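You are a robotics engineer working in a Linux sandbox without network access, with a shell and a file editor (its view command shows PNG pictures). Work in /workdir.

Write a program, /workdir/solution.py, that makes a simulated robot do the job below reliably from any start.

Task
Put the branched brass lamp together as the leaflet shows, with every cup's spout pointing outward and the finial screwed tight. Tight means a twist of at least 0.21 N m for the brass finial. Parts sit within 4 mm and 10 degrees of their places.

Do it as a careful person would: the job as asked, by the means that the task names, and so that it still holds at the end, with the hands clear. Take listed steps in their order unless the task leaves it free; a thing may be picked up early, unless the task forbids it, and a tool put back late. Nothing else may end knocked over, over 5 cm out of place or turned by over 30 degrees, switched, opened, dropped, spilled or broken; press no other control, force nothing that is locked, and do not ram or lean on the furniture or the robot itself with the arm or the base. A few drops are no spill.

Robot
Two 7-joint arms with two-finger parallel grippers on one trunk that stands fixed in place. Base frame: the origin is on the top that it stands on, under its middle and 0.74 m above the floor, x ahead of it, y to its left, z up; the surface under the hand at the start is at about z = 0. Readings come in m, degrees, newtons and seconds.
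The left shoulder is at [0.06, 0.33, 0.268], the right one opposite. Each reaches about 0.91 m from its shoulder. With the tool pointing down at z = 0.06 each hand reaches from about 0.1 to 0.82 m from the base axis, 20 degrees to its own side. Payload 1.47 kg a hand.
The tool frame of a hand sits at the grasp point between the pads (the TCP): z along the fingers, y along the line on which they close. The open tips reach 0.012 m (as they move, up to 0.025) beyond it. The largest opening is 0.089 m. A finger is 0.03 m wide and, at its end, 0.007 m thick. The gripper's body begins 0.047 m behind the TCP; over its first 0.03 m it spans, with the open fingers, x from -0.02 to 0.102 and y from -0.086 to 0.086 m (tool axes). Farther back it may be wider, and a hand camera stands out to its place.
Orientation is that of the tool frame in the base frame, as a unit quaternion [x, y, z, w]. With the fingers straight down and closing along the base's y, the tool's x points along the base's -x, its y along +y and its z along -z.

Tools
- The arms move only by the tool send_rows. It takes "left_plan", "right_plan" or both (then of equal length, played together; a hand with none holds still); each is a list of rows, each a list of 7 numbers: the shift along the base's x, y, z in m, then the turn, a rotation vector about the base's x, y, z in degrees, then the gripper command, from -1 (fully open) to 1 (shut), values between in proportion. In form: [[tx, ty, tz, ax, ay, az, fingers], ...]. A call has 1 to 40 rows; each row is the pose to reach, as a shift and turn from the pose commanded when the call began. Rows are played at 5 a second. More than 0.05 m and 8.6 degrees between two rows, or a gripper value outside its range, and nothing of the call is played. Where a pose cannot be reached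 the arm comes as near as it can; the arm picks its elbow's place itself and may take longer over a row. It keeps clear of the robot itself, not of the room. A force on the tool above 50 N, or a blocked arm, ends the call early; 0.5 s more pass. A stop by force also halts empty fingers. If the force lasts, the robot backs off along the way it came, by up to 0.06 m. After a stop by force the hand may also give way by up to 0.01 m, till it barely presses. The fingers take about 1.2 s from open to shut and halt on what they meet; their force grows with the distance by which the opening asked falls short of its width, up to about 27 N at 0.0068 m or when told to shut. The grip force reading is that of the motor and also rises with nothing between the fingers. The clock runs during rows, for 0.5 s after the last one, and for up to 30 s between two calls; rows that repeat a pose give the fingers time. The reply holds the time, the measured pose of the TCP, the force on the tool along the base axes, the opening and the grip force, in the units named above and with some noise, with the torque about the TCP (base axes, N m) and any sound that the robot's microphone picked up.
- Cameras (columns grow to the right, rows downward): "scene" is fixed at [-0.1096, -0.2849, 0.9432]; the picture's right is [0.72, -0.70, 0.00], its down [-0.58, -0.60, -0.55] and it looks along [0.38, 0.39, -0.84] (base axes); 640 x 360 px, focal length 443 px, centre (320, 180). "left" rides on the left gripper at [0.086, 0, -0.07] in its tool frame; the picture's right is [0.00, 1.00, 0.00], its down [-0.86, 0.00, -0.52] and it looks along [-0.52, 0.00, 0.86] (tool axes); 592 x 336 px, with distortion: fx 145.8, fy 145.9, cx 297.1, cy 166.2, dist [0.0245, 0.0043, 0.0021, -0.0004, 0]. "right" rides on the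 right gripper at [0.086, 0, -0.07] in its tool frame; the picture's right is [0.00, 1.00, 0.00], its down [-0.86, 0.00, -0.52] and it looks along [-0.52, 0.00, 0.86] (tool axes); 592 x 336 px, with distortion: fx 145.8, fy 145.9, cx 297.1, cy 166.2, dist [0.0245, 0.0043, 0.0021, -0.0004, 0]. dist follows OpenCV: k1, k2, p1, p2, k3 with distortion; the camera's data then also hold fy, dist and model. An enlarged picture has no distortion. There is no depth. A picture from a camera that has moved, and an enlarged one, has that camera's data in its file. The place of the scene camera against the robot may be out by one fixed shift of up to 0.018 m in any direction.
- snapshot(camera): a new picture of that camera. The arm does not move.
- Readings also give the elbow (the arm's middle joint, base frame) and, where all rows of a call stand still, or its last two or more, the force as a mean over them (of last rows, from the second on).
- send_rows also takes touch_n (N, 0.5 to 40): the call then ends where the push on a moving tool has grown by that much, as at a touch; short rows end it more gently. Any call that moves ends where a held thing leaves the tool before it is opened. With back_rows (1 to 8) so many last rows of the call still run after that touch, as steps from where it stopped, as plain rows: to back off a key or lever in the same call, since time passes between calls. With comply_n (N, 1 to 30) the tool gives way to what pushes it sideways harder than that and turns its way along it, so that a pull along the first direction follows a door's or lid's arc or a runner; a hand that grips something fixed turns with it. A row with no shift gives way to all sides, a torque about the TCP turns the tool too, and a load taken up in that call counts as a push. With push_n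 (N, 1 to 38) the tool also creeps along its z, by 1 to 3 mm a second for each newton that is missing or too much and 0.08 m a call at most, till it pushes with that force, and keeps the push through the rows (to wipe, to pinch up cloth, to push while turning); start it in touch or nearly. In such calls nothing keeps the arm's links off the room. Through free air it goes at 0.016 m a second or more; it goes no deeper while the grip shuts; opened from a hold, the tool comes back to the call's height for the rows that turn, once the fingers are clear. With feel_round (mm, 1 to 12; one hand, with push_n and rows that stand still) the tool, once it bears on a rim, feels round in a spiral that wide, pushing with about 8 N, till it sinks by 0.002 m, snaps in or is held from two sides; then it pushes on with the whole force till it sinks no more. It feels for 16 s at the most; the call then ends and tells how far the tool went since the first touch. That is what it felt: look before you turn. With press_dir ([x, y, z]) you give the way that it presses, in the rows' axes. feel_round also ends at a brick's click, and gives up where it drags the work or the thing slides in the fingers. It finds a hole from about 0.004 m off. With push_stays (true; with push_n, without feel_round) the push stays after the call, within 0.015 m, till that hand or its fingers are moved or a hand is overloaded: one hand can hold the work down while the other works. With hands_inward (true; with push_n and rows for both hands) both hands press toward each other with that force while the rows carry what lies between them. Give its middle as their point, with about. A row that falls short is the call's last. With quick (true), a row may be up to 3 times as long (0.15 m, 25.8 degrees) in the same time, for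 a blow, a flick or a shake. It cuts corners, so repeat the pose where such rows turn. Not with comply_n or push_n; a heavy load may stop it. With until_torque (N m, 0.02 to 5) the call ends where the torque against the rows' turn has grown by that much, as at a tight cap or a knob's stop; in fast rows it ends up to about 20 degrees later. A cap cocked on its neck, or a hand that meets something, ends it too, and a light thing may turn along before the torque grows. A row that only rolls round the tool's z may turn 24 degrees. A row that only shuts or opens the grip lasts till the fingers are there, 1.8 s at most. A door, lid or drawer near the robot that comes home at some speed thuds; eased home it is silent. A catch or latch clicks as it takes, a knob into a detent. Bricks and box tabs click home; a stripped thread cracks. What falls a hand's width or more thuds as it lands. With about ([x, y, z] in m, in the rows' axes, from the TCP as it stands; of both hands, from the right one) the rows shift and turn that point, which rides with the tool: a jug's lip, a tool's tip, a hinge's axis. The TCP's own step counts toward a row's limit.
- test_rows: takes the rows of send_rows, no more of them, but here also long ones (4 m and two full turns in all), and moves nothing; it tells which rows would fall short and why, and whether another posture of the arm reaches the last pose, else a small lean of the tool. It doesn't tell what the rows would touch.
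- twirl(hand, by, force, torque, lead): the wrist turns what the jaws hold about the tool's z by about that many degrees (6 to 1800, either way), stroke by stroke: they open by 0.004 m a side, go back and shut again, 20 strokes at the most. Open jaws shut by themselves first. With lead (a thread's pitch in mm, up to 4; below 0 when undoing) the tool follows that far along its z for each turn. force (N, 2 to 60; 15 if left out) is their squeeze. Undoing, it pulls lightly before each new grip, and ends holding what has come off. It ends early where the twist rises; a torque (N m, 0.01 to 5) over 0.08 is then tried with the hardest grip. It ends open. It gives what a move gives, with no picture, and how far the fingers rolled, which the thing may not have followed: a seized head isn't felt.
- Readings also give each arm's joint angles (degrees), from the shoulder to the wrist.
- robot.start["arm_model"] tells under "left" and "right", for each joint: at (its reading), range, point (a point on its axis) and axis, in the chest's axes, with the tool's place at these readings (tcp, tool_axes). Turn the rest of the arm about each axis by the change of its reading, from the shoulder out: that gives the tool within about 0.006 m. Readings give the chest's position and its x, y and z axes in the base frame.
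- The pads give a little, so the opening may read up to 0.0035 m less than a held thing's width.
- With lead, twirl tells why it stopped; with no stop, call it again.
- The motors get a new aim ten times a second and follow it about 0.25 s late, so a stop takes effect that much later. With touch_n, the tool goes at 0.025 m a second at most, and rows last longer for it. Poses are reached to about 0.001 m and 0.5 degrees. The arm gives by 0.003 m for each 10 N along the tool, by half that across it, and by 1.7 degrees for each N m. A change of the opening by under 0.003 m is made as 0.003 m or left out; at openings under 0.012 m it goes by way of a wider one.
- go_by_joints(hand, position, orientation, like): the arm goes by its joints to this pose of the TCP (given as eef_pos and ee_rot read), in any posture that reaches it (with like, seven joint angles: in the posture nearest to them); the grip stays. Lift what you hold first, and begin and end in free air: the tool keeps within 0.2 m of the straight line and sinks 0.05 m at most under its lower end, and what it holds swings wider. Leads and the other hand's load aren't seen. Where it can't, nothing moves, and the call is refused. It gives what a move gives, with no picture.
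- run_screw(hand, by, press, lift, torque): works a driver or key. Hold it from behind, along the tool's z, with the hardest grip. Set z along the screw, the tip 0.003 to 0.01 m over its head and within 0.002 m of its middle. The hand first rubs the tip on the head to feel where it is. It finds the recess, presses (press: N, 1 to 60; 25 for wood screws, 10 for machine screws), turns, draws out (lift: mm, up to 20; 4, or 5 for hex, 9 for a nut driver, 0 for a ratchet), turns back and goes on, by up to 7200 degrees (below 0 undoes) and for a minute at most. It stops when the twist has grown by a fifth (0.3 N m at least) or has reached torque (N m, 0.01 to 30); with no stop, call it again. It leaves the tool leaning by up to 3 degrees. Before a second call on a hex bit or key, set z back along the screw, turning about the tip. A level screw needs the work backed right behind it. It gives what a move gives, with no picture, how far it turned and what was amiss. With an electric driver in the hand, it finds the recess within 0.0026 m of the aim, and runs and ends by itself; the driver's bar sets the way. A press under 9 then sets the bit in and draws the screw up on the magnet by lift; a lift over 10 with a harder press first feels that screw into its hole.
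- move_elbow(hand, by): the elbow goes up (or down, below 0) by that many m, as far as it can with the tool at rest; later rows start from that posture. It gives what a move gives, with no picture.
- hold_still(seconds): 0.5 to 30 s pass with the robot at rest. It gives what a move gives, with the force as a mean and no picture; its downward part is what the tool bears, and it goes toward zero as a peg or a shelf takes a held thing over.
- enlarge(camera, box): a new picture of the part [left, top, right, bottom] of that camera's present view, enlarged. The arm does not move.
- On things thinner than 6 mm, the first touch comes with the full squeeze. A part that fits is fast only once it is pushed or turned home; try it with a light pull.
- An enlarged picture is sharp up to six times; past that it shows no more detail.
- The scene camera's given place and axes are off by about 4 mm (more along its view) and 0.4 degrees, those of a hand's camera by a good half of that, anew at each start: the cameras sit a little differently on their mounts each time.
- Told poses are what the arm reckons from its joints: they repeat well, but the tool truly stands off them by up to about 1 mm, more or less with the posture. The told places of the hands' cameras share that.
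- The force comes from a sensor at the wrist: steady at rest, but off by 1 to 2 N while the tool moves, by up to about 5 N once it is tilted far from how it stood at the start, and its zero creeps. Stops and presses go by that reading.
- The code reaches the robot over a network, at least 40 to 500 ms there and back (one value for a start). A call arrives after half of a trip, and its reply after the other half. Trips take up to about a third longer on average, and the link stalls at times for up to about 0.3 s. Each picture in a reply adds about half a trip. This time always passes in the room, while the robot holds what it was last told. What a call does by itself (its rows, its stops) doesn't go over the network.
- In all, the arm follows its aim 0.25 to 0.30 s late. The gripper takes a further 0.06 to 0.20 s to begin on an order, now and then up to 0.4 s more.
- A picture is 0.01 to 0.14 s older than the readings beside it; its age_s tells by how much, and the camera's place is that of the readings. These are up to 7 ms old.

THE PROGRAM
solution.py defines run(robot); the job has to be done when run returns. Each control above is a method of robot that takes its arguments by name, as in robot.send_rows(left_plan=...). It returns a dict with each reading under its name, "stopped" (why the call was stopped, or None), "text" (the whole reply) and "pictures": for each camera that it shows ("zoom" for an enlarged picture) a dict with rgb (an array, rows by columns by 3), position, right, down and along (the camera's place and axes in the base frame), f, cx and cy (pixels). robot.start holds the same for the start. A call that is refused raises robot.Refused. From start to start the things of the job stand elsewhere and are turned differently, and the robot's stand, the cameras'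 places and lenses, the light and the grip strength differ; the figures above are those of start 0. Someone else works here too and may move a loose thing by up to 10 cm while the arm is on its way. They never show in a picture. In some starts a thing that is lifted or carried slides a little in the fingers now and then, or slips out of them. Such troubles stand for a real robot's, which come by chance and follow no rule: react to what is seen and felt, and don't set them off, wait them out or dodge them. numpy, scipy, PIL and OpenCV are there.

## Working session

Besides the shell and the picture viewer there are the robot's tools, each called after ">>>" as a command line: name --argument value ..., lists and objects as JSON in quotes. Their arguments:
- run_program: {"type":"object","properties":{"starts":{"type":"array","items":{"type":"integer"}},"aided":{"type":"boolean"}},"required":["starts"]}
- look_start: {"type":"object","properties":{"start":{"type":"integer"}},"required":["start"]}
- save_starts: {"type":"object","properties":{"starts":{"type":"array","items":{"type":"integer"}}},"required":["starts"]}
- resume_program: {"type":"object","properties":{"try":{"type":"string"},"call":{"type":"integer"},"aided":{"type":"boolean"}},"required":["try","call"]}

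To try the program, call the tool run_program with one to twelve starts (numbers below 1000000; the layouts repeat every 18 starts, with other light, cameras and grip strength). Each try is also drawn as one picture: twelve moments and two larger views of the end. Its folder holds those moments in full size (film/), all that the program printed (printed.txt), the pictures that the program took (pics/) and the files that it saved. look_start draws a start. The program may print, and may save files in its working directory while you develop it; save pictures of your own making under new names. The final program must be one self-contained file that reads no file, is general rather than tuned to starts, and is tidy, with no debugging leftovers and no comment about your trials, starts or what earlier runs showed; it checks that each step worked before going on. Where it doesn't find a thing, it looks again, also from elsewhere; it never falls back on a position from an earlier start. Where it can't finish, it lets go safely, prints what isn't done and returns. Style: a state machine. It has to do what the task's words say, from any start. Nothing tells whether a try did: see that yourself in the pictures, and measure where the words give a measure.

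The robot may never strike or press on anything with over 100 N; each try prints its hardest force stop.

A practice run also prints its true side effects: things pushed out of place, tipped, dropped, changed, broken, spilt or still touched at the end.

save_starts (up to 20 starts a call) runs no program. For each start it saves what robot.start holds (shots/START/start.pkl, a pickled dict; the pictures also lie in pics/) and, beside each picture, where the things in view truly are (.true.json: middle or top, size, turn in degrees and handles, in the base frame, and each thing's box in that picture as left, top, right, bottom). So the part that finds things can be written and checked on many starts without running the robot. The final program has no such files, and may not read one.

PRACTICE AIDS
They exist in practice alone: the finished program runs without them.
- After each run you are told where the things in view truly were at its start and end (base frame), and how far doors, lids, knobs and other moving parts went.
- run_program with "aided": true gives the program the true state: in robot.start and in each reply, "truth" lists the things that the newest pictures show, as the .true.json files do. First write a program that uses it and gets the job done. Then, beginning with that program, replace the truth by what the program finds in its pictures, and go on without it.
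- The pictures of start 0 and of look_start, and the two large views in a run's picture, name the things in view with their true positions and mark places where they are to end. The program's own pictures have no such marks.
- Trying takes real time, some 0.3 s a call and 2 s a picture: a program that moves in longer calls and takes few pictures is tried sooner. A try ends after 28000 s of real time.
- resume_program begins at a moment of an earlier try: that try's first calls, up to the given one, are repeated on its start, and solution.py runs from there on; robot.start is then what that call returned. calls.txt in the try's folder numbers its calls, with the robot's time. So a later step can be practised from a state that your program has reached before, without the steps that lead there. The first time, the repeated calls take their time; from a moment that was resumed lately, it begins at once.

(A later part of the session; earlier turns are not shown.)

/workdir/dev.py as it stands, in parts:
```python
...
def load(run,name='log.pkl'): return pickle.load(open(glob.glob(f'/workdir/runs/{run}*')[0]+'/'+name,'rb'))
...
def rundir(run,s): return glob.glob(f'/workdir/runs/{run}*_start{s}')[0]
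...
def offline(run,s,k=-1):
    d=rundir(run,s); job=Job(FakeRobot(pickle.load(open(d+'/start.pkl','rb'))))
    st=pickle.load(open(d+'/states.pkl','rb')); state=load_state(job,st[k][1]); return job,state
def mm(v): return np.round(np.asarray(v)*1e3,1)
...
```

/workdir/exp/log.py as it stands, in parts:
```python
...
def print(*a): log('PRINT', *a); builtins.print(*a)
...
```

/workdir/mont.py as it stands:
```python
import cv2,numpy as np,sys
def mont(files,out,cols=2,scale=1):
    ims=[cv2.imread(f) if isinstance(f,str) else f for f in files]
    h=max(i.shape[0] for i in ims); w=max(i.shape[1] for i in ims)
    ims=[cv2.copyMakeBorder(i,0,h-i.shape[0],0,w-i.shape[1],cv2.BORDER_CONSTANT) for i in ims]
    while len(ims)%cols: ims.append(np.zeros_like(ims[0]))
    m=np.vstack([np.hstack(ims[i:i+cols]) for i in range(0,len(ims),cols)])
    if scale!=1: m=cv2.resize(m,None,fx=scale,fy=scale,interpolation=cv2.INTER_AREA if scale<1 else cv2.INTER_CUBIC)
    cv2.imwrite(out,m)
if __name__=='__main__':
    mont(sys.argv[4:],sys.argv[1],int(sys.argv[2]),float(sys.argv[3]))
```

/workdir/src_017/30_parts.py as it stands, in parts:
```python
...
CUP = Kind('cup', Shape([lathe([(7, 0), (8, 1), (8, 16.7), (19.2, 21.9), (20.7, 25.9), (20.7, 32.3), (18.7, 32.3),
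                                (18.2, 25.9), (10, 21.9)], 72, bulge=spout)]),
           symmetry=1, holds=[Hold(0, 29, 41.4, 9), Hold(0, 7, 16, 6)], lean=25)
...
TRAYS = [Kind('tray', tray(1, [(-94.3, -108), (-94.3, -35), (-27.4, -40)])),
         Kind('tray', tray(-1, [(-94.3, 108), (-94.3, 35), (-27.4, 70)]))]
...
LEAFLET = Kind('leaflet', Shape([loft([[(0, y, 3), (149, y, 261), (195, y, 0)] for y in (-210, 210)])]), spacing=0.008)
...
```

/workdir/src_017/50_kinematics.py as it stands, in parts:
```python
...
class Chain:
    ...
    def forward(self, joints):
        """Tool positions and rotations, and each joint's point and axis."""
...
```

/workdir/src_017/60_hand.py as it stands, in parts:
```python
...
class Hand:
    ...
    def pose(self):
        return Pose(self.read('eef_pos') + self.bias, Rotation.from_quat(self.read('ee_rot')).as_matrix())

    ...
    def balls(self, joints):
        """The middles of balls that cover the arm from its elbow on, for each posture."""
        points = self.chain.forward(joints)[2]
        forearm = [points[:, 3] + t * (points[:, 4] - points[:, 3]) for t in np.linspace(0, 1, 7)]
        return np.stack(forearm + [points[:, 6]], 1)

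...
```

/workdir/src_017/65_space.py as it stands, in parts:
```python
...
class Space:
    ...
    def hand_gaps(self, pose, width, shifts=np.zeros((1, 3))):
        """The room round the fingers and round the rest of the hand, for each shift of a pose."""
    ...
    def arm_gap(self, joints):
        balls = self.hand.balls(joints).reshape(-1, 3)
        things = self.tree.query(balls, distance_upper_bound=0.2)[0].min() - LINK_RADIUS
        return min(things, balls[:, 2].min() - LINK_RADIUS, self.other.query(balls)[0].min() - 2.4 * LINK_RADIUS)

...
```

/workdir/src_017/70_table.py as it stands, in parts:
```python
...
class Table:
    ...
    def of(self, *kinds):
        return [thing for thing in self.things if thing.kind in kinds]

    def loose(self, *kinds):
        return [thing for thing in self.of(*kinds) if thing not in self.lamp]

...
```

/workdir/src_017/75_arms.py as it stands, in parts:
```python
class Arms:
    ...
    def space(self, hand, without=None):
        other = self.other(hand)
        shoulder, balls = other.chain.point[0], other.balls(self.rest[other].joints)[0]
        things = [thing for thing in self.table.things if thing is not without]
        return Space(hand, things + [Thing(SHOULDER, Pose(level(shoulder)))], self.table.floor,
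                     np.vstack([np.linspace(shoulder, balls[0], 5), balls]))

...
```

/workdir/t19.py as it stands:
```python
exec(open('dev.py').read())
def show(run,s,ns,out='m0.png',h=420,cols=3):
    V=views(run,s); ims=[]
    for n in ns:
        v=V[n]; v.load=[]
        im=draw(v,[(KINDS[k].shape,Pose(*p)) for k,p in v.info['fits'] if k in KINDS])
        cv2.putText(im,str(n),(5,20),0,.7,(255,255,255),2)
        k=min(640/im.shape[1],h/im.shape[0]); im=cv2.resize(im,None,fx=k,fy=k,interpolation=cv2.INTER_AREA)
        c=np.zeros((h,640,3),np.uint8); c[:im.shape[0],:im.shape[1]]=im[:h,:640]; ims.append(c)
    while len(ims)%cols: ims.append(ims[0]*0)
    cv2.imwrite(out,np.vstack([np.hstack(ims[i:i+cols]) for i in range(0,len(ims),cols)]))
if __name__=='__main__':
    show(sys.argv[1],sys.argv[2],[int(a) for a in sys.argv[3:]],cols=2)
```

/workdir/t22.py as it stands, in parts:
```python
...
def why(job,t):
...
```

```bash
cd /workdir; grep -E '^ *[0-9]+\.[0-9] #' runs/017_start4/log.txt | cut -c1-260 | awk '($1>760 && $1<870) || ($1>1060 && $1<1100)' | grep -v ' fit ' ; sed -n '540,548p;715,728p' runs/017_start4/calls.txt | cut -c1-400; grep -E '^ *[0-9]+\.[0-9] #' runs/017_start3/log.txt | cut -c1-260 | awk '($1>290 && $1<375)'
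```

```text
 761.4 #516    regard arm 70 found 0.95 n 185 grip [ 2.8 -0.  15.8] moved [-0.  -0.   0.1] [-0.   0.1 -0. ] w 22.8
 767.8 #519    entry off [-0.1  0.  -8.8] [-0.   0.4  0.1] short -0.3 F [ 0.4 -0.8 -1.9] M [ 0.02  0.1  -0.05]
 769.7 #520    call send_rows {'touch_n': 3} [226.4 -31.3 150.2] F [-0.1, -0.3, -2.1] M [0.03, 0.05, -0.04] w 0.0228 | row 5: TOUCH 
 771.2 #521    call send_rows {'touch_n': 3} [226.1 -31.3 149.6] F [-0.1, -0.4, -1.1] M [0.05, 0.06, -0.03] w 0.0228 | row 3: TOUCH 
 771.2 #521    seated off [-0.6 -0.4  1.1] [0.2 0.1 0.2] short 0.0 F [-0.1 -0.4 -1.1] M [ 0.05  0.06 -0.03]
 771.2 #521 STATE let_go left arm 8 cpu 0.5 
 774.9 #524 STATE choose left arm 9 cpu 0.1 
 774.9 #524 STATE pick left arm 9 cpu 0.7 price 4.0 lean -51 az -63 q [ -80.   16.    1.  142.   22.   71. -163.] at [217.  506.6   8.7] tilt 91 hold 0
 799.7 #537    regard arm 73 found 0.96 n 168 grip [-11.3   0.2  21.4] moved [-0.5  0.2  0.9] [ 0.  -0.1  0. ] w 22.4
 799.7 #537 STATE carry left arm 9 cpu 0.5 
 799.7 #537 STATE set_down left arm 9 cpu 0.0 
 806.0 #545    regard arm 74 found 0.98 n 164 grip [-11.3  -0.1  21.1] moved [ 0.  -0.2 -0.3] [ 5.  23.2  4.1] w 22.8
 811.3 #546    call send_rows {} [502.3 422.5  74.9] F [0.2, -0.5, -1.4] M [0.06, 0.09, -0.04] w 0.0228 | row 3: the arm was blocked {'the left wrist leant on something, up to 12 N': '', 'stops so far': 1}
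 811.3 #546 PRINT set_down: the left arm was stopped: stopped in row 3 (left hand): the arm was blocked; the commanded pose is now the measured one
 811.3 #546 STATE recover left arm 9 cpu 0.7 
 813.1 #547    call hold_still {'seconds': 1} [502.9 422.2  74.6] F [0.5, -0.9, -1.7] M [0.12, 0.12, -0.03] w 0.0228 |  {'stops so far': 1}
 816.7 #554    regard arm 75 found 0.97 n 165 grip [-11.1  -0.   21.1] moved [ 0.1  0.  -0. ] [-0.1  0.1 -0.1] w 22.8
 816.7 #554 STATE carry left arm 9 cpu 0.2 
 816.7 #554 STATE set_down left arm 9 cpu 0.0 
 827.6 #563    regard arm 76 found 0.98 n 167 grip [-11.  -0.  21.] moved [ 0.1  0.  -0.2] [-0.3  0.1 -0.2] w 22.8
 835.1 #565    call send_rows {'touch_n': 1.5} [522.  353.8  35.7] F [-0.1, -0.2, -0.7] M [-0.04, 0.01, -0.08] w 0.0228 | row 8: TOUCH {'stops so far': 1}
 836.5 #566    call send_rows {'touch_n': 1.5} [521.1 353.9  36. ] F [-0.2, -0.4, -1.3] M [-0.01, -0.01, -0.06] w 0.0228 | row 3: TOUCH {'stops so far': 1}
 839.9 #569 STATE choose left arm 9 cpu 1.4 
 839.9 #569 STATE pick left arm 9 cpu 0.9 price 3.5 lean -51 az -84 q [ -29.   35.    6.  111.   44.   70. -141.] at [551.8 338.7   8.7] tilt 91 hold 0
 853.1 #577    regard arm 79 found 0.94 n 171 grip [-11.8   0.1  21.6] moved [-0.3  0.1  0.3] [ 0.6 -0.9  0.4] w 22.4
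 853.1 #577 STATE carry left arm 9 cpu 0.2 
 853.1 #577 STATE set_down left arm 9 cpu 0.0 
 861.5 #586    regard arm 80 found 0.95 n 166 grip [-11.9   0.   21.9] moved [-0.1 -0.1  0.2] [-0.  -0.5  0.2] w 22.4
 868.9 #588    call send_rows {'touch_n': 1.5} [541.4 446.6  39.9] F [-0.5, 0.2, -0.3] M [-0.12, -0.01, -0.04] w 0.0224 | row 7: TOUCH {'stops so far': 1}
1075.2 #717    regard cup 107 found 0.94 n 205 grip [-0.8  0.1 15.6] moved [-0.9  0.1  0.9] [-0.   0.1  0.4] w 41.1
1075.2 #717 STATE carry left cup 13 cpu 1.7 
1080.5 #719 PRINT carry: go_by_joints was refused: it found no way there; nothing moved
1080.5 #719 STATE recover left cup 13 cpu 1.0 
1082.8 #720    call hold_still {'seconds': 1} [ 196.5 -207.9  484.7] F [0.0, -0.4, -2.1] M [0.0, 0.07, -0.08] w 0.0408 |  {'stops so far': 1}
1082.8 #726    regard cup 108 found 0.92 n 203 grip [-0.5 -0.1 15.3] moved [ 0.2 -0.1 -0.3] [-1.2 -0.9 -2.8] w 40.8
1082.8 #726 STATE carry left cup 13 cpu 0.2 
1082.8 #727 PRINT carry: go_by_joints was refused: it found no way there; nothing moved
1082.8 #727 STATE recover left cup 13 cpu 0.2 
1088.9 #728    call hold_still {'seconds': 1} [ 196.5 -207.9  484.7] F [-0.1, -0.4, -2.0] M [0.0, 0.04, -0.07] w 0.0408 |  {'stops so far': 1}
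1088.9 #734    regard cup 109 found 0.93 n 206 grip [-0.5 -0.1 15.2] moved [ 0.1  0.  -0.1] [-0.2  0.1 -0.4] w 40.8
1088.9 #734 STATE survey left cup 13 cpu 0.2 
540 806.4 s enlarge
541 807.0 s enlarge
542 807.5 s enlarge
543 808.1 s enlarge
544 808.7 s enlarge
545 809.3 s enlarge
546 811.3 s send_rows
547 813.1 s hold_still
548 816.7 s send_rows
715 1072.9 s send_rows
716 1075.2 s send_rows
717 1075.6 s enlarge
718 1080.5 s send_rows
719 1082.8 s hold_still
720 1083.2 s enlarge
721 1083.8 s enlarge
722 1084.3 s enlarge
723 1084.9 s enlarge
724 1085.5 s enlarge
725 1086.0 s enlarge
726 1088.9 s hold_still
727 1089.2 s enlarge
728 1089.8 s enlarge
 311.0 #258    fit slim stem [29] found 0.96 n 147 [404.7 279.6  34.3] moved [1.2 0.3 0.3] [-0.2  0.2  0.1]
 311.0 #258    fit arm [29] found 0.95 n 191 [304.4 351.9  33.7] moved [-3.1  1.6 -0.9] [ 0.4  1.  -1.1]
 311.0 #258    fit tray [29] found 0.86 n 137 [350.  253.9  12.7] moved [-1.   0.1 -0. ] [-0.1 -0.2 -0.6]
 319.3 #263    regard slim stem 30 found 0.97 n 116 grip [-8.1  0.2 14.1] moved [0.2 0.2 0.4] [-0.  -0.2 -0.1] w 31.6
 319.3 #263 STATE carry left slim stem 3 cpu 0.3 
 324.5 #265 STATE thread left slim stem 3 cpu 0.1 price 0.5 lean 40 az -0 q [ 36.  23.   2. 100.  23.  90.  31.]
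 326.6 #268    regard slim stem 31 found 1.00 n 116 grip [-7.9  0.2 13.8] moved [ 0.2 -0.  -0.3] [-0.1 -0.4 -0. ] w 31.6
 328.9 #271    regard slim stem 32 found 0.98 n 116 grip [-7.8  0.2 13.7] moved [ 0.1  0.  -0.1] [-0.  -0.2  0. ] w 31.6
 328.9 #271    fit tip of the rod [31, 32] found 0.88 n 178 [325.8 -13.8 220.1] moved [-0.4 -2.8 -0.4] [-0. -0.  0.]
 334.6 #274    entry off [-0.4  0.6 -8.7] [0.2 0.  0.4] short -0.7 F [ 1.   0.4 -2.4] M [-0.03  0.1   0.04]
 341.4 #276    call send_rows {'touch_n': 3} [340.8 -12.7 168.2] F [1.8, 0.0, -2.7] M [-0.02, -0.01, 0.04] w 0.0316 | row 3: TOUCH 
 342.8 #277    call send_rows {'touch_n': 3} [340.8 -13.1 167.5] F [1.5, 0.5, -2.3] M [-0.01, 0.08, 0.02] w 0.0316 | row 3: TOUCH 
 342.8 #277    seated off [0.5 0.1 4.8] [0.2 0.  0.4] short 0.0 F [ 1.5  0.5 -2.3] M [-0.01  0.08  0.02]
 342.8 #279    regard slim stem 33 found 0.97 n 116 grip [-7.7  0.1 13.5] moved [ 0.1 -0.1 -0.1] [ 0.2 -0.8 -0.2] w 31.6
 342.8 #279 PRINT thread: the slim stem does not come to rest at its place
 342.8 #279 STATE recover left slim stem 3 cpu 0.3 
 345.2 #280    call hold_still {'seconds': 1} [340.8 -13.1 167.3] F [0.8, 0.2, -2.2] M [-0.01, 0.06, 0.02] w 0.0316 |  
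 348.6 #287    regard slim stem 34 found 0.99 n 116 grip [-7.9  0.2 13.7] moved [-0.1  0.1  0.2] [ 0.  -0.4  0.4] w 31.6
 348.6 #287 STATE carry left slim stem 3 cpu 0.2 
 353.9 #289 STATE thread left slim stem 3 cpu 0.1 price 0.6 lean 38 az 30 q [ 33.  10.   1. 119.  35.  73.  47.]
 355.3 #292    regard slim stem 35 found 0.93 n 118 grip [-7.9  0.2 13.8] moved [-0.   0.   0.1] [0.  0.5 0.2] w 31.6
 357.8 #295    regard slim stem 36 found 0.94 n 118 grip [-7.9  0.2 13.9] moved [-0.1 -0.   0.1] [-0.1  0.4  0. ] w 31.6
 357.8 #295    fit tip of the rod [35, 36] found 0.84 n 171 [326.3 -14.4 220.2] moved [ 0.5 -0.6 -0.3] [-0. -0. -0.]
 363.4 #298    entry off [-0.   0.3 -8.1] [ 0.3  0.2 -0.2] short -0.1 F [ 0.5  0.6 -2.5] M [-0.06  0.07  0.04]
 370.7 #300    call send_rows {'touch_n': 3} [339.3  -5.9 163. ] F [0.1, 0.2, -2.5] M [-0.02, 0.04, 0.02] w 0.0316 | row 5: TOUCH 
 371.9 #301    call send_rows {'touch_n': 3} [339.5  -6.2 163. ] F [0.3, 1.0, -0.4] M [-0.07, 0.1, 0.02] w 0.0316 | row 2: TOUCH 
 371.9 #301    seated off [-0.  -0.4  1.4] [ 0.3  0.2 -0.2] short 0.0 F [ 0.3  1.  -0.4] M [-0.07  0.1   0.02]
 371.9 #301 STATE let_go left slim stem 3 cpu 0.2 
```

```bash
cd /workdir; grep -E '^ *[0-9]+\.[0-9] #' runs/017_start8/log.txt | cut -c1-220 | awk '($1>740)' | grep -E 'STATE|PRINT|find|call'; cat t21.py; python3 t22.py 2>&1 | head -0
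```

```text
 764.9 #472    call send_rows {} [ 331.6 -157.7  104. ] F [0.1, -0.1, -0.1] M [0.01, 0.05, 0.0] w 0.0027 | row 6: the held thing left the tool 
 764.9 #472 PRINT pick: the cup slipped
 764.9 #472 STATE recover right cup 12 cpu 0.4 
 766.8 #473    call hold_still {'seconds': 1} [ 331.5 -157.7  104. ] F [0.3, -0.1, -0.1] M [0.01, 0.07, 0.0] w 0.0 |  
 772.5 #475 STATE survey right cup 12 cpu 0.0 
 844.9 #559    find 0.84 (0.63, 'cup') [ 346.9 -149.7   24.8] tilt 62 yaw 4
 844.9 #559    find 0.76 (0.78, 'cup') [ 332.2 -145.5   23.5] tilt 82 yaw 122
 844.9 #559 STATE choose right cup 12 cpu 13.5 
 844.9 #559 STATE pick left cup 12 cpu 0.4 price 0.8 lean 20 az 0 q [  0.  -2.   0. 152.   0.  50.   0.] at [324.8 329.7  20.1] tilt 0 hold 0
 877.5 #568 STATE carry left cup 12 cpu 0.3 
 884.3 #571 STATE plug left cup 12 cpu 0.1 price 0.2 lean 23 az -105 q [ 61.  13.  -1. 111. -17.  74. -38.]
 898.9 #583 STATE let_go left cup 12 cpu 0.3 
 902.7 #586 STATE choose left cup 13 cpu 0.1 
 902.7 #586 STATE pick left cup 13 cpu 0.4 price 1.6 lean 20 az -14 q [  2. -15.   0. 166.  -5.  49.  -8.] at [257.4 334.3  19.3] tilt 0 hold 0
 921.1 #596 STATE carry left cup 13 cpu 0.3 
 927.1 #598 STATE plug left cup 13 cpu 0.2 price 0.3 lean 22 az 59 q [ 15. -11.  -1. 139.  24.  61.  60.]
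 941.2 #610 STATE let_go left cup 13 cpu 0.4 
 945.1 #613 STATE choose left cup 14 cpu 0.1 
 945.1 #613 STATE pick right cup 14 cpu 0.7 price 1.1 lean 20 az 18 q [ 30.  -6.  -0. 157.   6.  49.   8.] at [ 266.2 -195.4   20.2] tilt 0 hold 0
 974.8 #627 STATE carry right cup 14 cpu 0.3 
 983.9 #630 STATE plug right cup 14 cpu 0.4 price 0.3 lean 23 az 151 q [ 75.  18.  -2. 105. -23.  65. -66.]
 997.8 #642 STATE let_go right cup 14 cpu 0.4 
1001.5 #645 STATE choose right cup 15 cpu 0.1 
1001.5 #645 STATE pick right dish 15 cpu 8.6 price 1.1 lean -0 az 54 q [ 27.  10.   0. 141.   1.  29. -27.] at [ 429.4 -140.4   16.7] tilt 0 hold 0
1027.6 #657 STATE carry right dish 15 cpu 0.4 
1027.6 #657 STATE set_down right dish 15 cpu 0.0 
1043.4 #669    call send_rows {'touch_n': 1.5} [ 580.  -307.5   33.5] F [-0.5, -0.8, -1.9] M [0.11, -0.06, 0.0] w 0.0236 | row 8: TOUCH 
1044.8 #670    call send_rows {'touch_n': 1.5} [ 580.2 -307.4   33.6] F [0.0, -0.6, -1.9] M [0.07, 0.0, 0.0] w 0.0236 | row 2: TOUCH 
1048.6 #674 STATE choose right dish 15 cpu 0.5 
1048.6 #674 PRINT choose: no way was found to take the cup
1048.6 #674 STATE recover right dish 15 cpu 6.3 
1058.0 #675    call hold_still {'seconds': 1} [ 580.3 -307.5   93.9] F [-0.4, -0.7, 0.0] M [0.09, -0.06, 0.0] w 0.0355 |  
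1063.2 #677 STATE survey right dish 15 cpu 0.0 
1136.1 #761 STATE choose right dish 15 cpu 5.8 
1136.1 #761 PRINT choose: no way was found to take the cup
1136.1 #761 STATE recover right dish 15 cpu 6.5 
1152.7 #762    call hold_still {'seconds': 1} [413.1 139.7 380.5] F [0.3, -0.5, -0.8] M [0.08, 0.05, -0.03] w 0.052 |  
1154.3 #763 STATE survey right dish 15 cpu 0.0 
1231.4 #847 STATE choose right dish 15 cpu 6.0 
1231.4 #847 PRINT choose: no way was found to take the cup
1231.4 #847 STATE recover right dish 15 cpu 6.6 
1248.1 #848    call hold_still {'seconds': 1} [474.1  -9.  380.2] F [0.4, -0.8, -0.5] M [0.12, 0.07, -0.03] w 0.052 |  
1249.6 #849 STATE survey right dish 15 cpu 0.0 
1327.3 #932 STATE choose right dish 15 cpu 6.0 
1327.3 #932 PRINT choose: no way was found to take the cup
1327.3 #932 STATE recover right dish 15 cpu 7.3 
1344.8 #933    call hold_still {'seconds': 1} [443.9 240.5 420.9] F [0.4, -0.8, -0.6] M [0.12, 0.1, -0.02] w 0.052 |  
1346.2 #934 STATE survey right dish 15 cpu 0.0 
1425.5 #1021 STATE choose right dish 15 cpu 6.0 
1425.5 #1021 PRINT choose: no way was found to take the cup
1442.1 #1022    call hold_still {'seconds': 1} [412.8 140.  381.2] F [1.0, -0.7, -0.7] M [0.11, 0.17, -0.02] w 0.052 |  
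1450.0 #1026 PRINT Not done: 1 x cup not fitted, 1 x ring not fitted, 1 x dish not fitted, 1 x bead not fitted, 1 x finial not fitted, finial not screwed tight
from dev import *
run,s=sys.argv[1],int(sys.argv[2])
job,state=offline(run,s,-1); T=job.table
V=views(run,s)
ims=[]
for t in T.loose(job.to_do[0]):
    print(t.kind.name,mm(t.middle),mm(t.pose.p),'tilt',round(t.pose.tilt),'yaw',round(t.pose.yaw),'\n',t.pose.R,'lowest',mm(t.points[:,2].min()))
    for v in showing(V[-8:],t,4):
        c=v.project(t.middle)[0].astype(int)
        im=draw(v,[t.body],up=2)
        im=cv2.copyMakeBorder(im,300,300,300,300,0)
        ims.append(im[2*c[1]+300-200:2*c[1]+300+200,2*c[0]+300-200:2*c[0]+300+200])
cv2.imwrite('m%s.png'%sys.argv[3],np.hstack(ims[:4]))
```

```bash
cd /workdir; python3 t21.py 017 8 1; cat > t20.py <<'E'
from dev import *
from t22 import why
job,state=offline('017',8,-1); T=job.table
for t in T.loose(CUP): why(job,t)
st=pickle.load(open(rundir('017',4)+'/states.pkl','rb'))
k=[i for i,(c,d) in enumerate(st) if c==546][0]
job,state=offline('017',4,k); print(st[k][1]['state'],job.hand.joints,mm(job.hand.pose.p),job.hand.pose.R)
for t in job.table.of(LEAFLET,*TRAYS): print(t.kind.name,mm(t.pose.p),t.pose.yaw)
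print(mm(job.hand.balls(job.hand.joints)))
sp=job.arms.space(job.hand); print('arm gap',sp.arm_gap(job.hand.joints),next(sp.hand_gaps(job.hand.pose,.0228)))
print('stance',job.stance.joints,mm(job.stance.pose.p),job.stance.pose.R, sp.arm_gap(job.stance.joints))
print(mm(job.hand.chain.forward(job.hand.joints)[2]))
E
python3 t20.py; python3 t19.py 017 4 73 74 75 76
```

```text
cup [ 331.5 -145.9   22.6] [ 321.3 -159.3   20.8] tilt 82 yaw 125 
 [[-0.5715 -0.1686  0.8031]
 [ 0.8152 -0.0042  0.5792]
 [-0.0943  0.9857  0.1399]] lowest 4.0
  left [((0, 'fingers'), 142), ((0, 'pads'), 770), ((1, 'fingers'), 213), ((1, 'pads'), 698)]
  right [((0, 'fingers'), 352), ((0, 'pads'), 654), ((1, 'fingers'), 248), ((1, 'pads'), 743)]
recover [  38.5  -19.   -15.5  125.3   -5.2   72.9 -154.7] [420.7 195.  289.7] [[-1.     0.     0.002]
 [-0.     1.    -0.002]
 [-0.002 -0.002 -1.   ]]
leaflet [468.  20.   0.] 0.0
tray [293.9 311.4   0. ] -6.391786278490623
tray [ 283.5 -249.9    0.4] -3.1806934761977246
[[[ 31.2 370.6 561.5]
  [ 84.4 346.7 557.2]
  [137.7 322.8 553. ]
  [190.9 299.  548.7]
  [244.2 275.1 544.5]
  [297.5 251.2 540.2]
  [350.7 227.3 536. ]
  [419.7 194.6 439.2]]]
arm gap 0.3712238953988555 (np.float64(0.03), np.float64(0.03))
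stance [  8.3674  27.7867  -4.8532 117.0719 -38.5723  61.656  -27.0295] [501.1 421.   40.5] [[ 0.4475 -0.8596 -0.2466]
 [-0.6275 -0.4984  0.5982]
 [-0.6371 -0.1129 -0.7625]] 0.0356261573455641
[[[ 59.7 330.  268. ]
  [ 59.7 330.  268. ]
  [-15.  389.4 545.1]
  [ 31.2 370.6 561.5]
  [350.7 227.3 536. ]
  [350.7 227.3 536. ]
  [419.7 194.6 439.2]]]
```

View /workdir/m1.png

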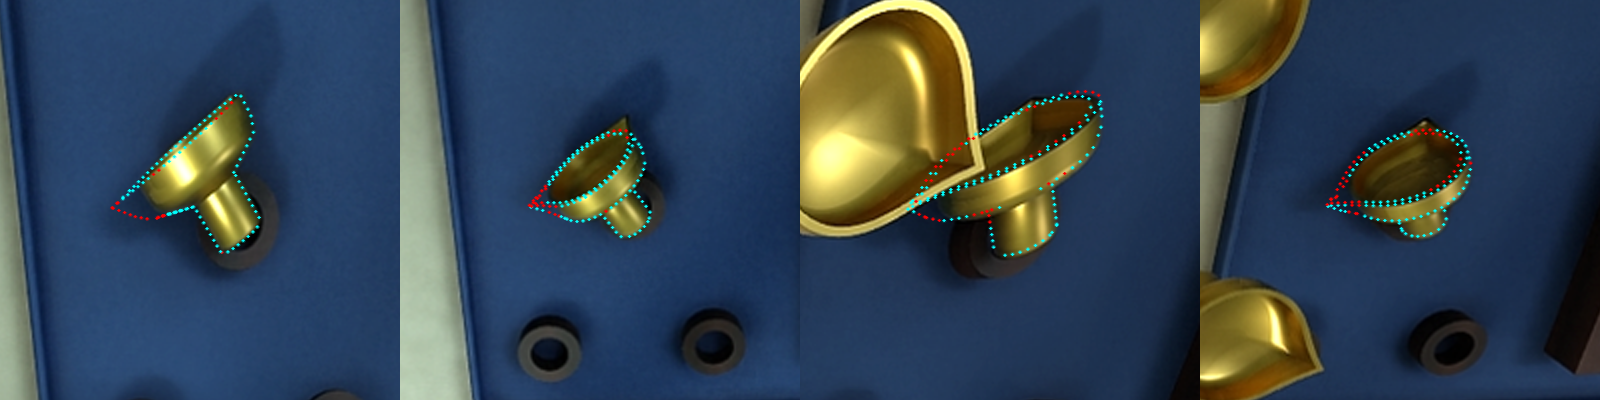

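View /workdir/m0.png

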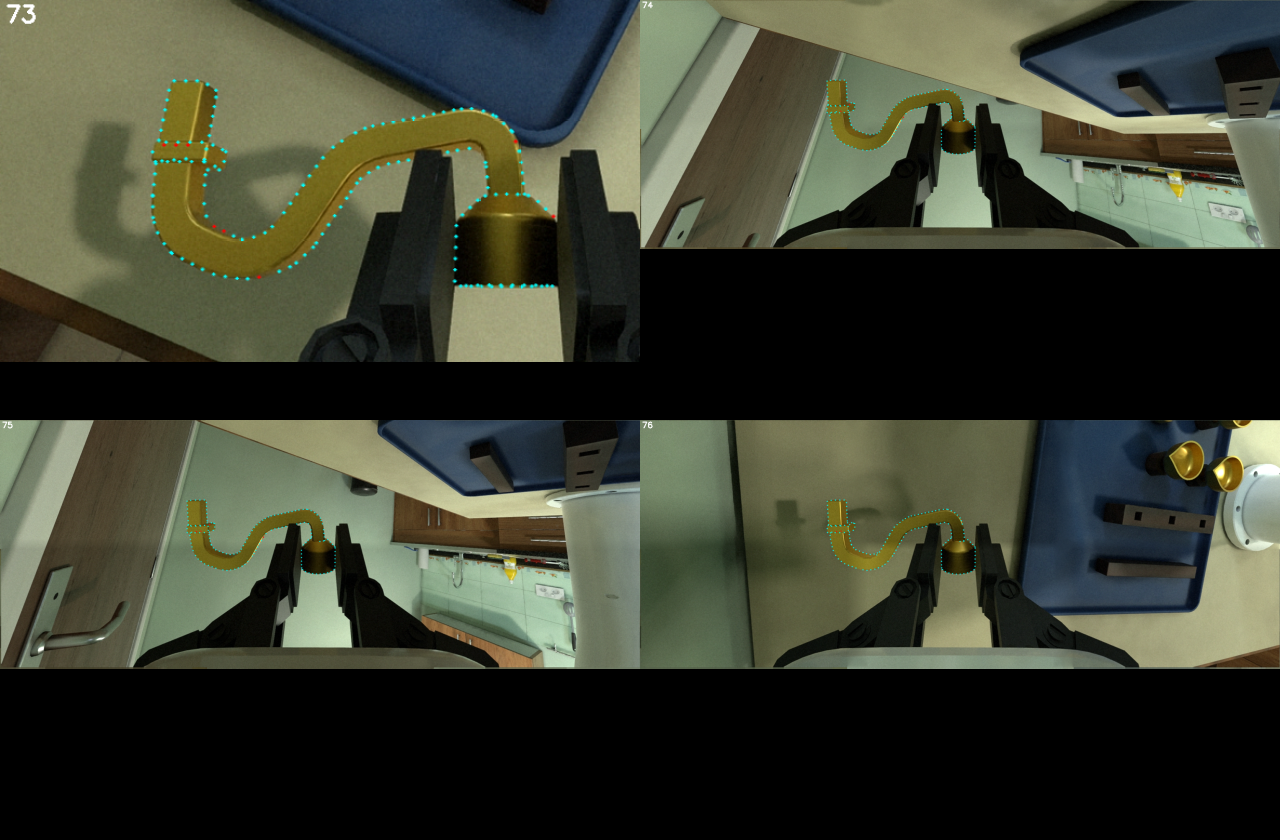

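```bash
cd /workdir; grep -E '^ *[0-9]+\.[0-9] #' runs/017_start3/log.txt | cut -c1-200 | awk '($1>1290 && $1<1390) || ($1>1445 && $1<1500)'| grep -v -E 'fit (ring|dish|bead|finial)'; cat exp/state.py
```

```text
1313.4 #1083    fit cup [148] found 0.77 n 115 [ 278.1 -313.5   20.2] moved [-1.5 -1.  -0.9] [-0.3  2.1  1.7]
1313.4 #1083    fit tray [148] found 0.79 n 148 [ 318.4 -318.7   13.6] moved [ 0.1 -1.5  0.8] [ 0.1  0.1 -0. ]
1321.8 #1088    regard cup 149 found 0.78 n 144 grip [ 3.9  0.1 27.1] moved [3.5 0.1 4.6] [-92.7  12.  -76.6] w 16.0
1321.8 #1088 STATE carry right cup 15 cpu 2.9 
1321.8 #1088 STATE set_down right cup 15 cpu 0.0 
1327.7 #1095    regard cup 150 found 0.75 n 139 grip [ 5.1  0.1 24.9] moved [ 1.2  0.1 -2.2] [-6.4 -0.1 -3.5] w 16.0
1338.1 #1100    fit cup [151] found 0.43 n 117 [ 367.  -545.4   16.7] moved [-1.9  0.8 -1.3] [0.7 2.8 1. ]
1338.1 #1100    fit cup [151] found 0.75 n 122 [ 363.9 -545.7   15.5] moved [-4.9  0.5 -2.5] [-0.1 20.2 11. ]
1338.1 #1100 STATE choose right cup 15 cpu 1.0 
1338.1 #1100 STATE pick right cup 15 cpu 8.6 price 12.0 lean 39 az 128 q [ -32.   -0.   -3.  157. -144.   18.  -21.] at [ 363.9 -545.7   15.5] tilt 179 hold 1
1354.2 #1107    fit cup [152] found 0.69 n 118 [ 368.  -549.    15.6] moved [ 4.1 -3.3  0.1] [-0.9 -1.   1.2]
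1354.2 #1107    fit tray [152] found 0.00 n 9 [ 318.4 -318.7   13.6] moved [0. 0. 0.] [0. 0. 0.]
1362.7 #1112    regard cup 153 found 0.70 n 218 grip [-1.5 -0.4 31. ] moved [-3.4 -0.4  8.8] [52.  31.3 34. ] w 16.0
1362.7 #1112 STATE carry right cup 15 cpu 2.9 
1362.7 #1112 STATE set_down right cup 15 cpu 0.0 
1372.7 #1122    regard cup 154 found 0.69 n 220 grip [-3.3 -0.1 33.3] moved [-1.9  0.3  2.4] [6.9 2.2 2.6] w 16.0
1385.8 #1127    fit cup [155] found 0.37 n 106 [ 403.  -575.6   20.9] moved [ 4.   0.8 -0.8] [-0.3  1.3 -0.3]
1385.8 #1127    fit cup [155] found 0.50 n 163 [ 403.  -575.3   16. ] moved [ 4.   1.1 -5.7] [ 5.5 -8.2  0.6]
1385.8 #1127 PRINT the cup is not where it was put
1385.8 #1127 STATE survey right cup 15 cpu 4.3 
1472.2 #1217    fit cup [164] found 0.93 n 113 [ 405.5 -576.    13.8] moved [ 1.6 -0.2 -2.6] [ 0.9 -1.4 -0.2]
1480.4 #1222    regard cup 165 found 0.92 n 63 grip [-8.2  0.2 22.5] moved [-0.5  0.2  1. ] [-0.5 -1.1  0.7] w 16.0
1480.4 #1222 STATE carry right cup 15 cpu 0.3 
1480.4 #1222 STATE set_down right cup 15 cpu 0.0 
1488.3 #1230    regard cup 166 found 0.95 n 66 grip [-8.9  0.2 23.3] moved [-0.6 -0.   0.8] [ 0.2 -0.1  0. ] w 16.0
1494.1 #1232    call send_rows {'touch_n': 1.5} [ 422.4 -641.4   32.5] F [0.0, -1.0, 0.0] M [0.09, 0.05, 0.11] w 0.016 | row 7: TOUCH 
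1495.3 #1233    call send_rows {'touch_n': 1.5} [ 422.5 -641.4   32.4] F [-0.2, -0.7, 0.5] M [0.1, 0.02, 0.1] w 0.016 | row 2: TOUCH 
1498.8 #1236    fit cup [167] found 0.46 n 120 [ 450.9 -625.8   23.8] moved [ 1.4 -0.3 -1.6] [ 3.4 -3.1 -1.2]
1498.8 #1236    fit cup [167] found 0.50 n 122 [ 453.3 -625.4   21.2] moved [ 3.8  0.2 -4.1] [ 8.6  2.8 -1.8]
1498.8 #1236 PRINT the cup is not where it was put
1498.8 #1236 STATE survey right cup 15 cpu 0.8 


KINDS = {k.name: k for k in [FOOT, *LEAFLET_ORDER, HOLDER, LEAFLET, WALL, POST, PEDESTAL, ROD_TIP]}
KINDS.update({'tray0': TRAYS[0], 'tray1': TRAYS[1]})
_NAMES = {v: k for k, v in KINDS.items()}
def _P(p): return None if p is None else (p.p.tolist(), p.R.tolist())
_HOLDS = [h for k in dict.fromkeys(LEAFLET_ORDER) for h in k.holds]
def _H(h): return h and _HOLDS.index(h)
def dump_state(job, state):
    T = job.table
    every = list(dict.fromkeys(T.things + [t for t in [job.thing] + [h.held for h in job.arms.hands] if t]))
    ix = lambda t: None if t is None else every.index(t)
    plain = lambda o: {k: v for k, v in vars(o).items() if isinstance(v, (int, float, bool, str))}
    return dict(state=state, every=[(_NAMES[t.kind], _P(t.pose)) for t in every], things=[ix(t) for t in T.things], lamp=[ix(t) for t in T.lamp],
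                thing=ix(job.thing), hand=job.arms.hands.index(job.hand), job=plain(job),
                stance=job.stance and (_P(job.stance.pose), job.stance.joints.tolist(), float(job.stance.price), _H(job.stance.hold)),
                hands=[dict(mount=_P(h.mount), bias=h.bias.tolist(), opening=h.opening, held=ix(h.held), grasp=_P(h.grasp), hold=_H(h.hold), joints=h.joints.tolist()) for h in job.arms.hands])
def load_state(job, d):
    every = [Thing(KINDS[k], Pose(*p)) for k, p in d['every']]
    at = lambda i: None if i is None else every[i]
    job.table.things = [every[i] for i in d['things'] if every[i].kind is not HOLDER]; job.table.lamp = [every[i] for i in d['lamp']]
    job.thing = at(d['thing']); job.hand = job.arms.hands[d['hand']]; vars(job).update(d['job'])
    job.stance = d['stance'] and Stance(Pose(*d['stance'][0]), np.array(d['stance'][1]), d['stance'][2], 0)
    if job.stance and len(d['stance']) > 3 and d['stance'][3] is not None: job.stance.hold = _HOLDS[d['stance'][3]]
    for h, e in zip(job.arms.hands, d['hands']):
        h.hold = _HOLDS[e['hold']] if e.get('hold') is not None else (every[e['held']].kind.holds[0] if e['held'] is not None else None)
        h.mount = Pose(*e['mount']); h.bias = np.array(e['bias']); h.opening = e['opening']; h.held = at(e['held']); h.grasp = e['grasp'] and Pose(*e['grasp'])
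    return getattr(job, d['state'])
```

```bash
cd /workdir; python3 t19.py 017 3 148 149 151 152 153 155 164 165 167 176 && python3 -c "
import cv2; im=cv2.imread('/workdir/m0.png'); print(im.shape); import numpy as np
t=[im[420*i:420*i+380,640*j:640*j+640] for i in range(5) for j in range(2)]
t=[cv2.resize(x,None,fx=.8,fy=.8,interpolation=cv2.INTER_AREA) for x in t]+[np.zeros((304,512,3),np.uint8)]*2
cv2.imwrite('/workdir/m0.png',np.vstack([np.hstack(t[i:i+3]) for i in range(0,12,3)]))"
```

```text
(2100, 1280, 3)
```

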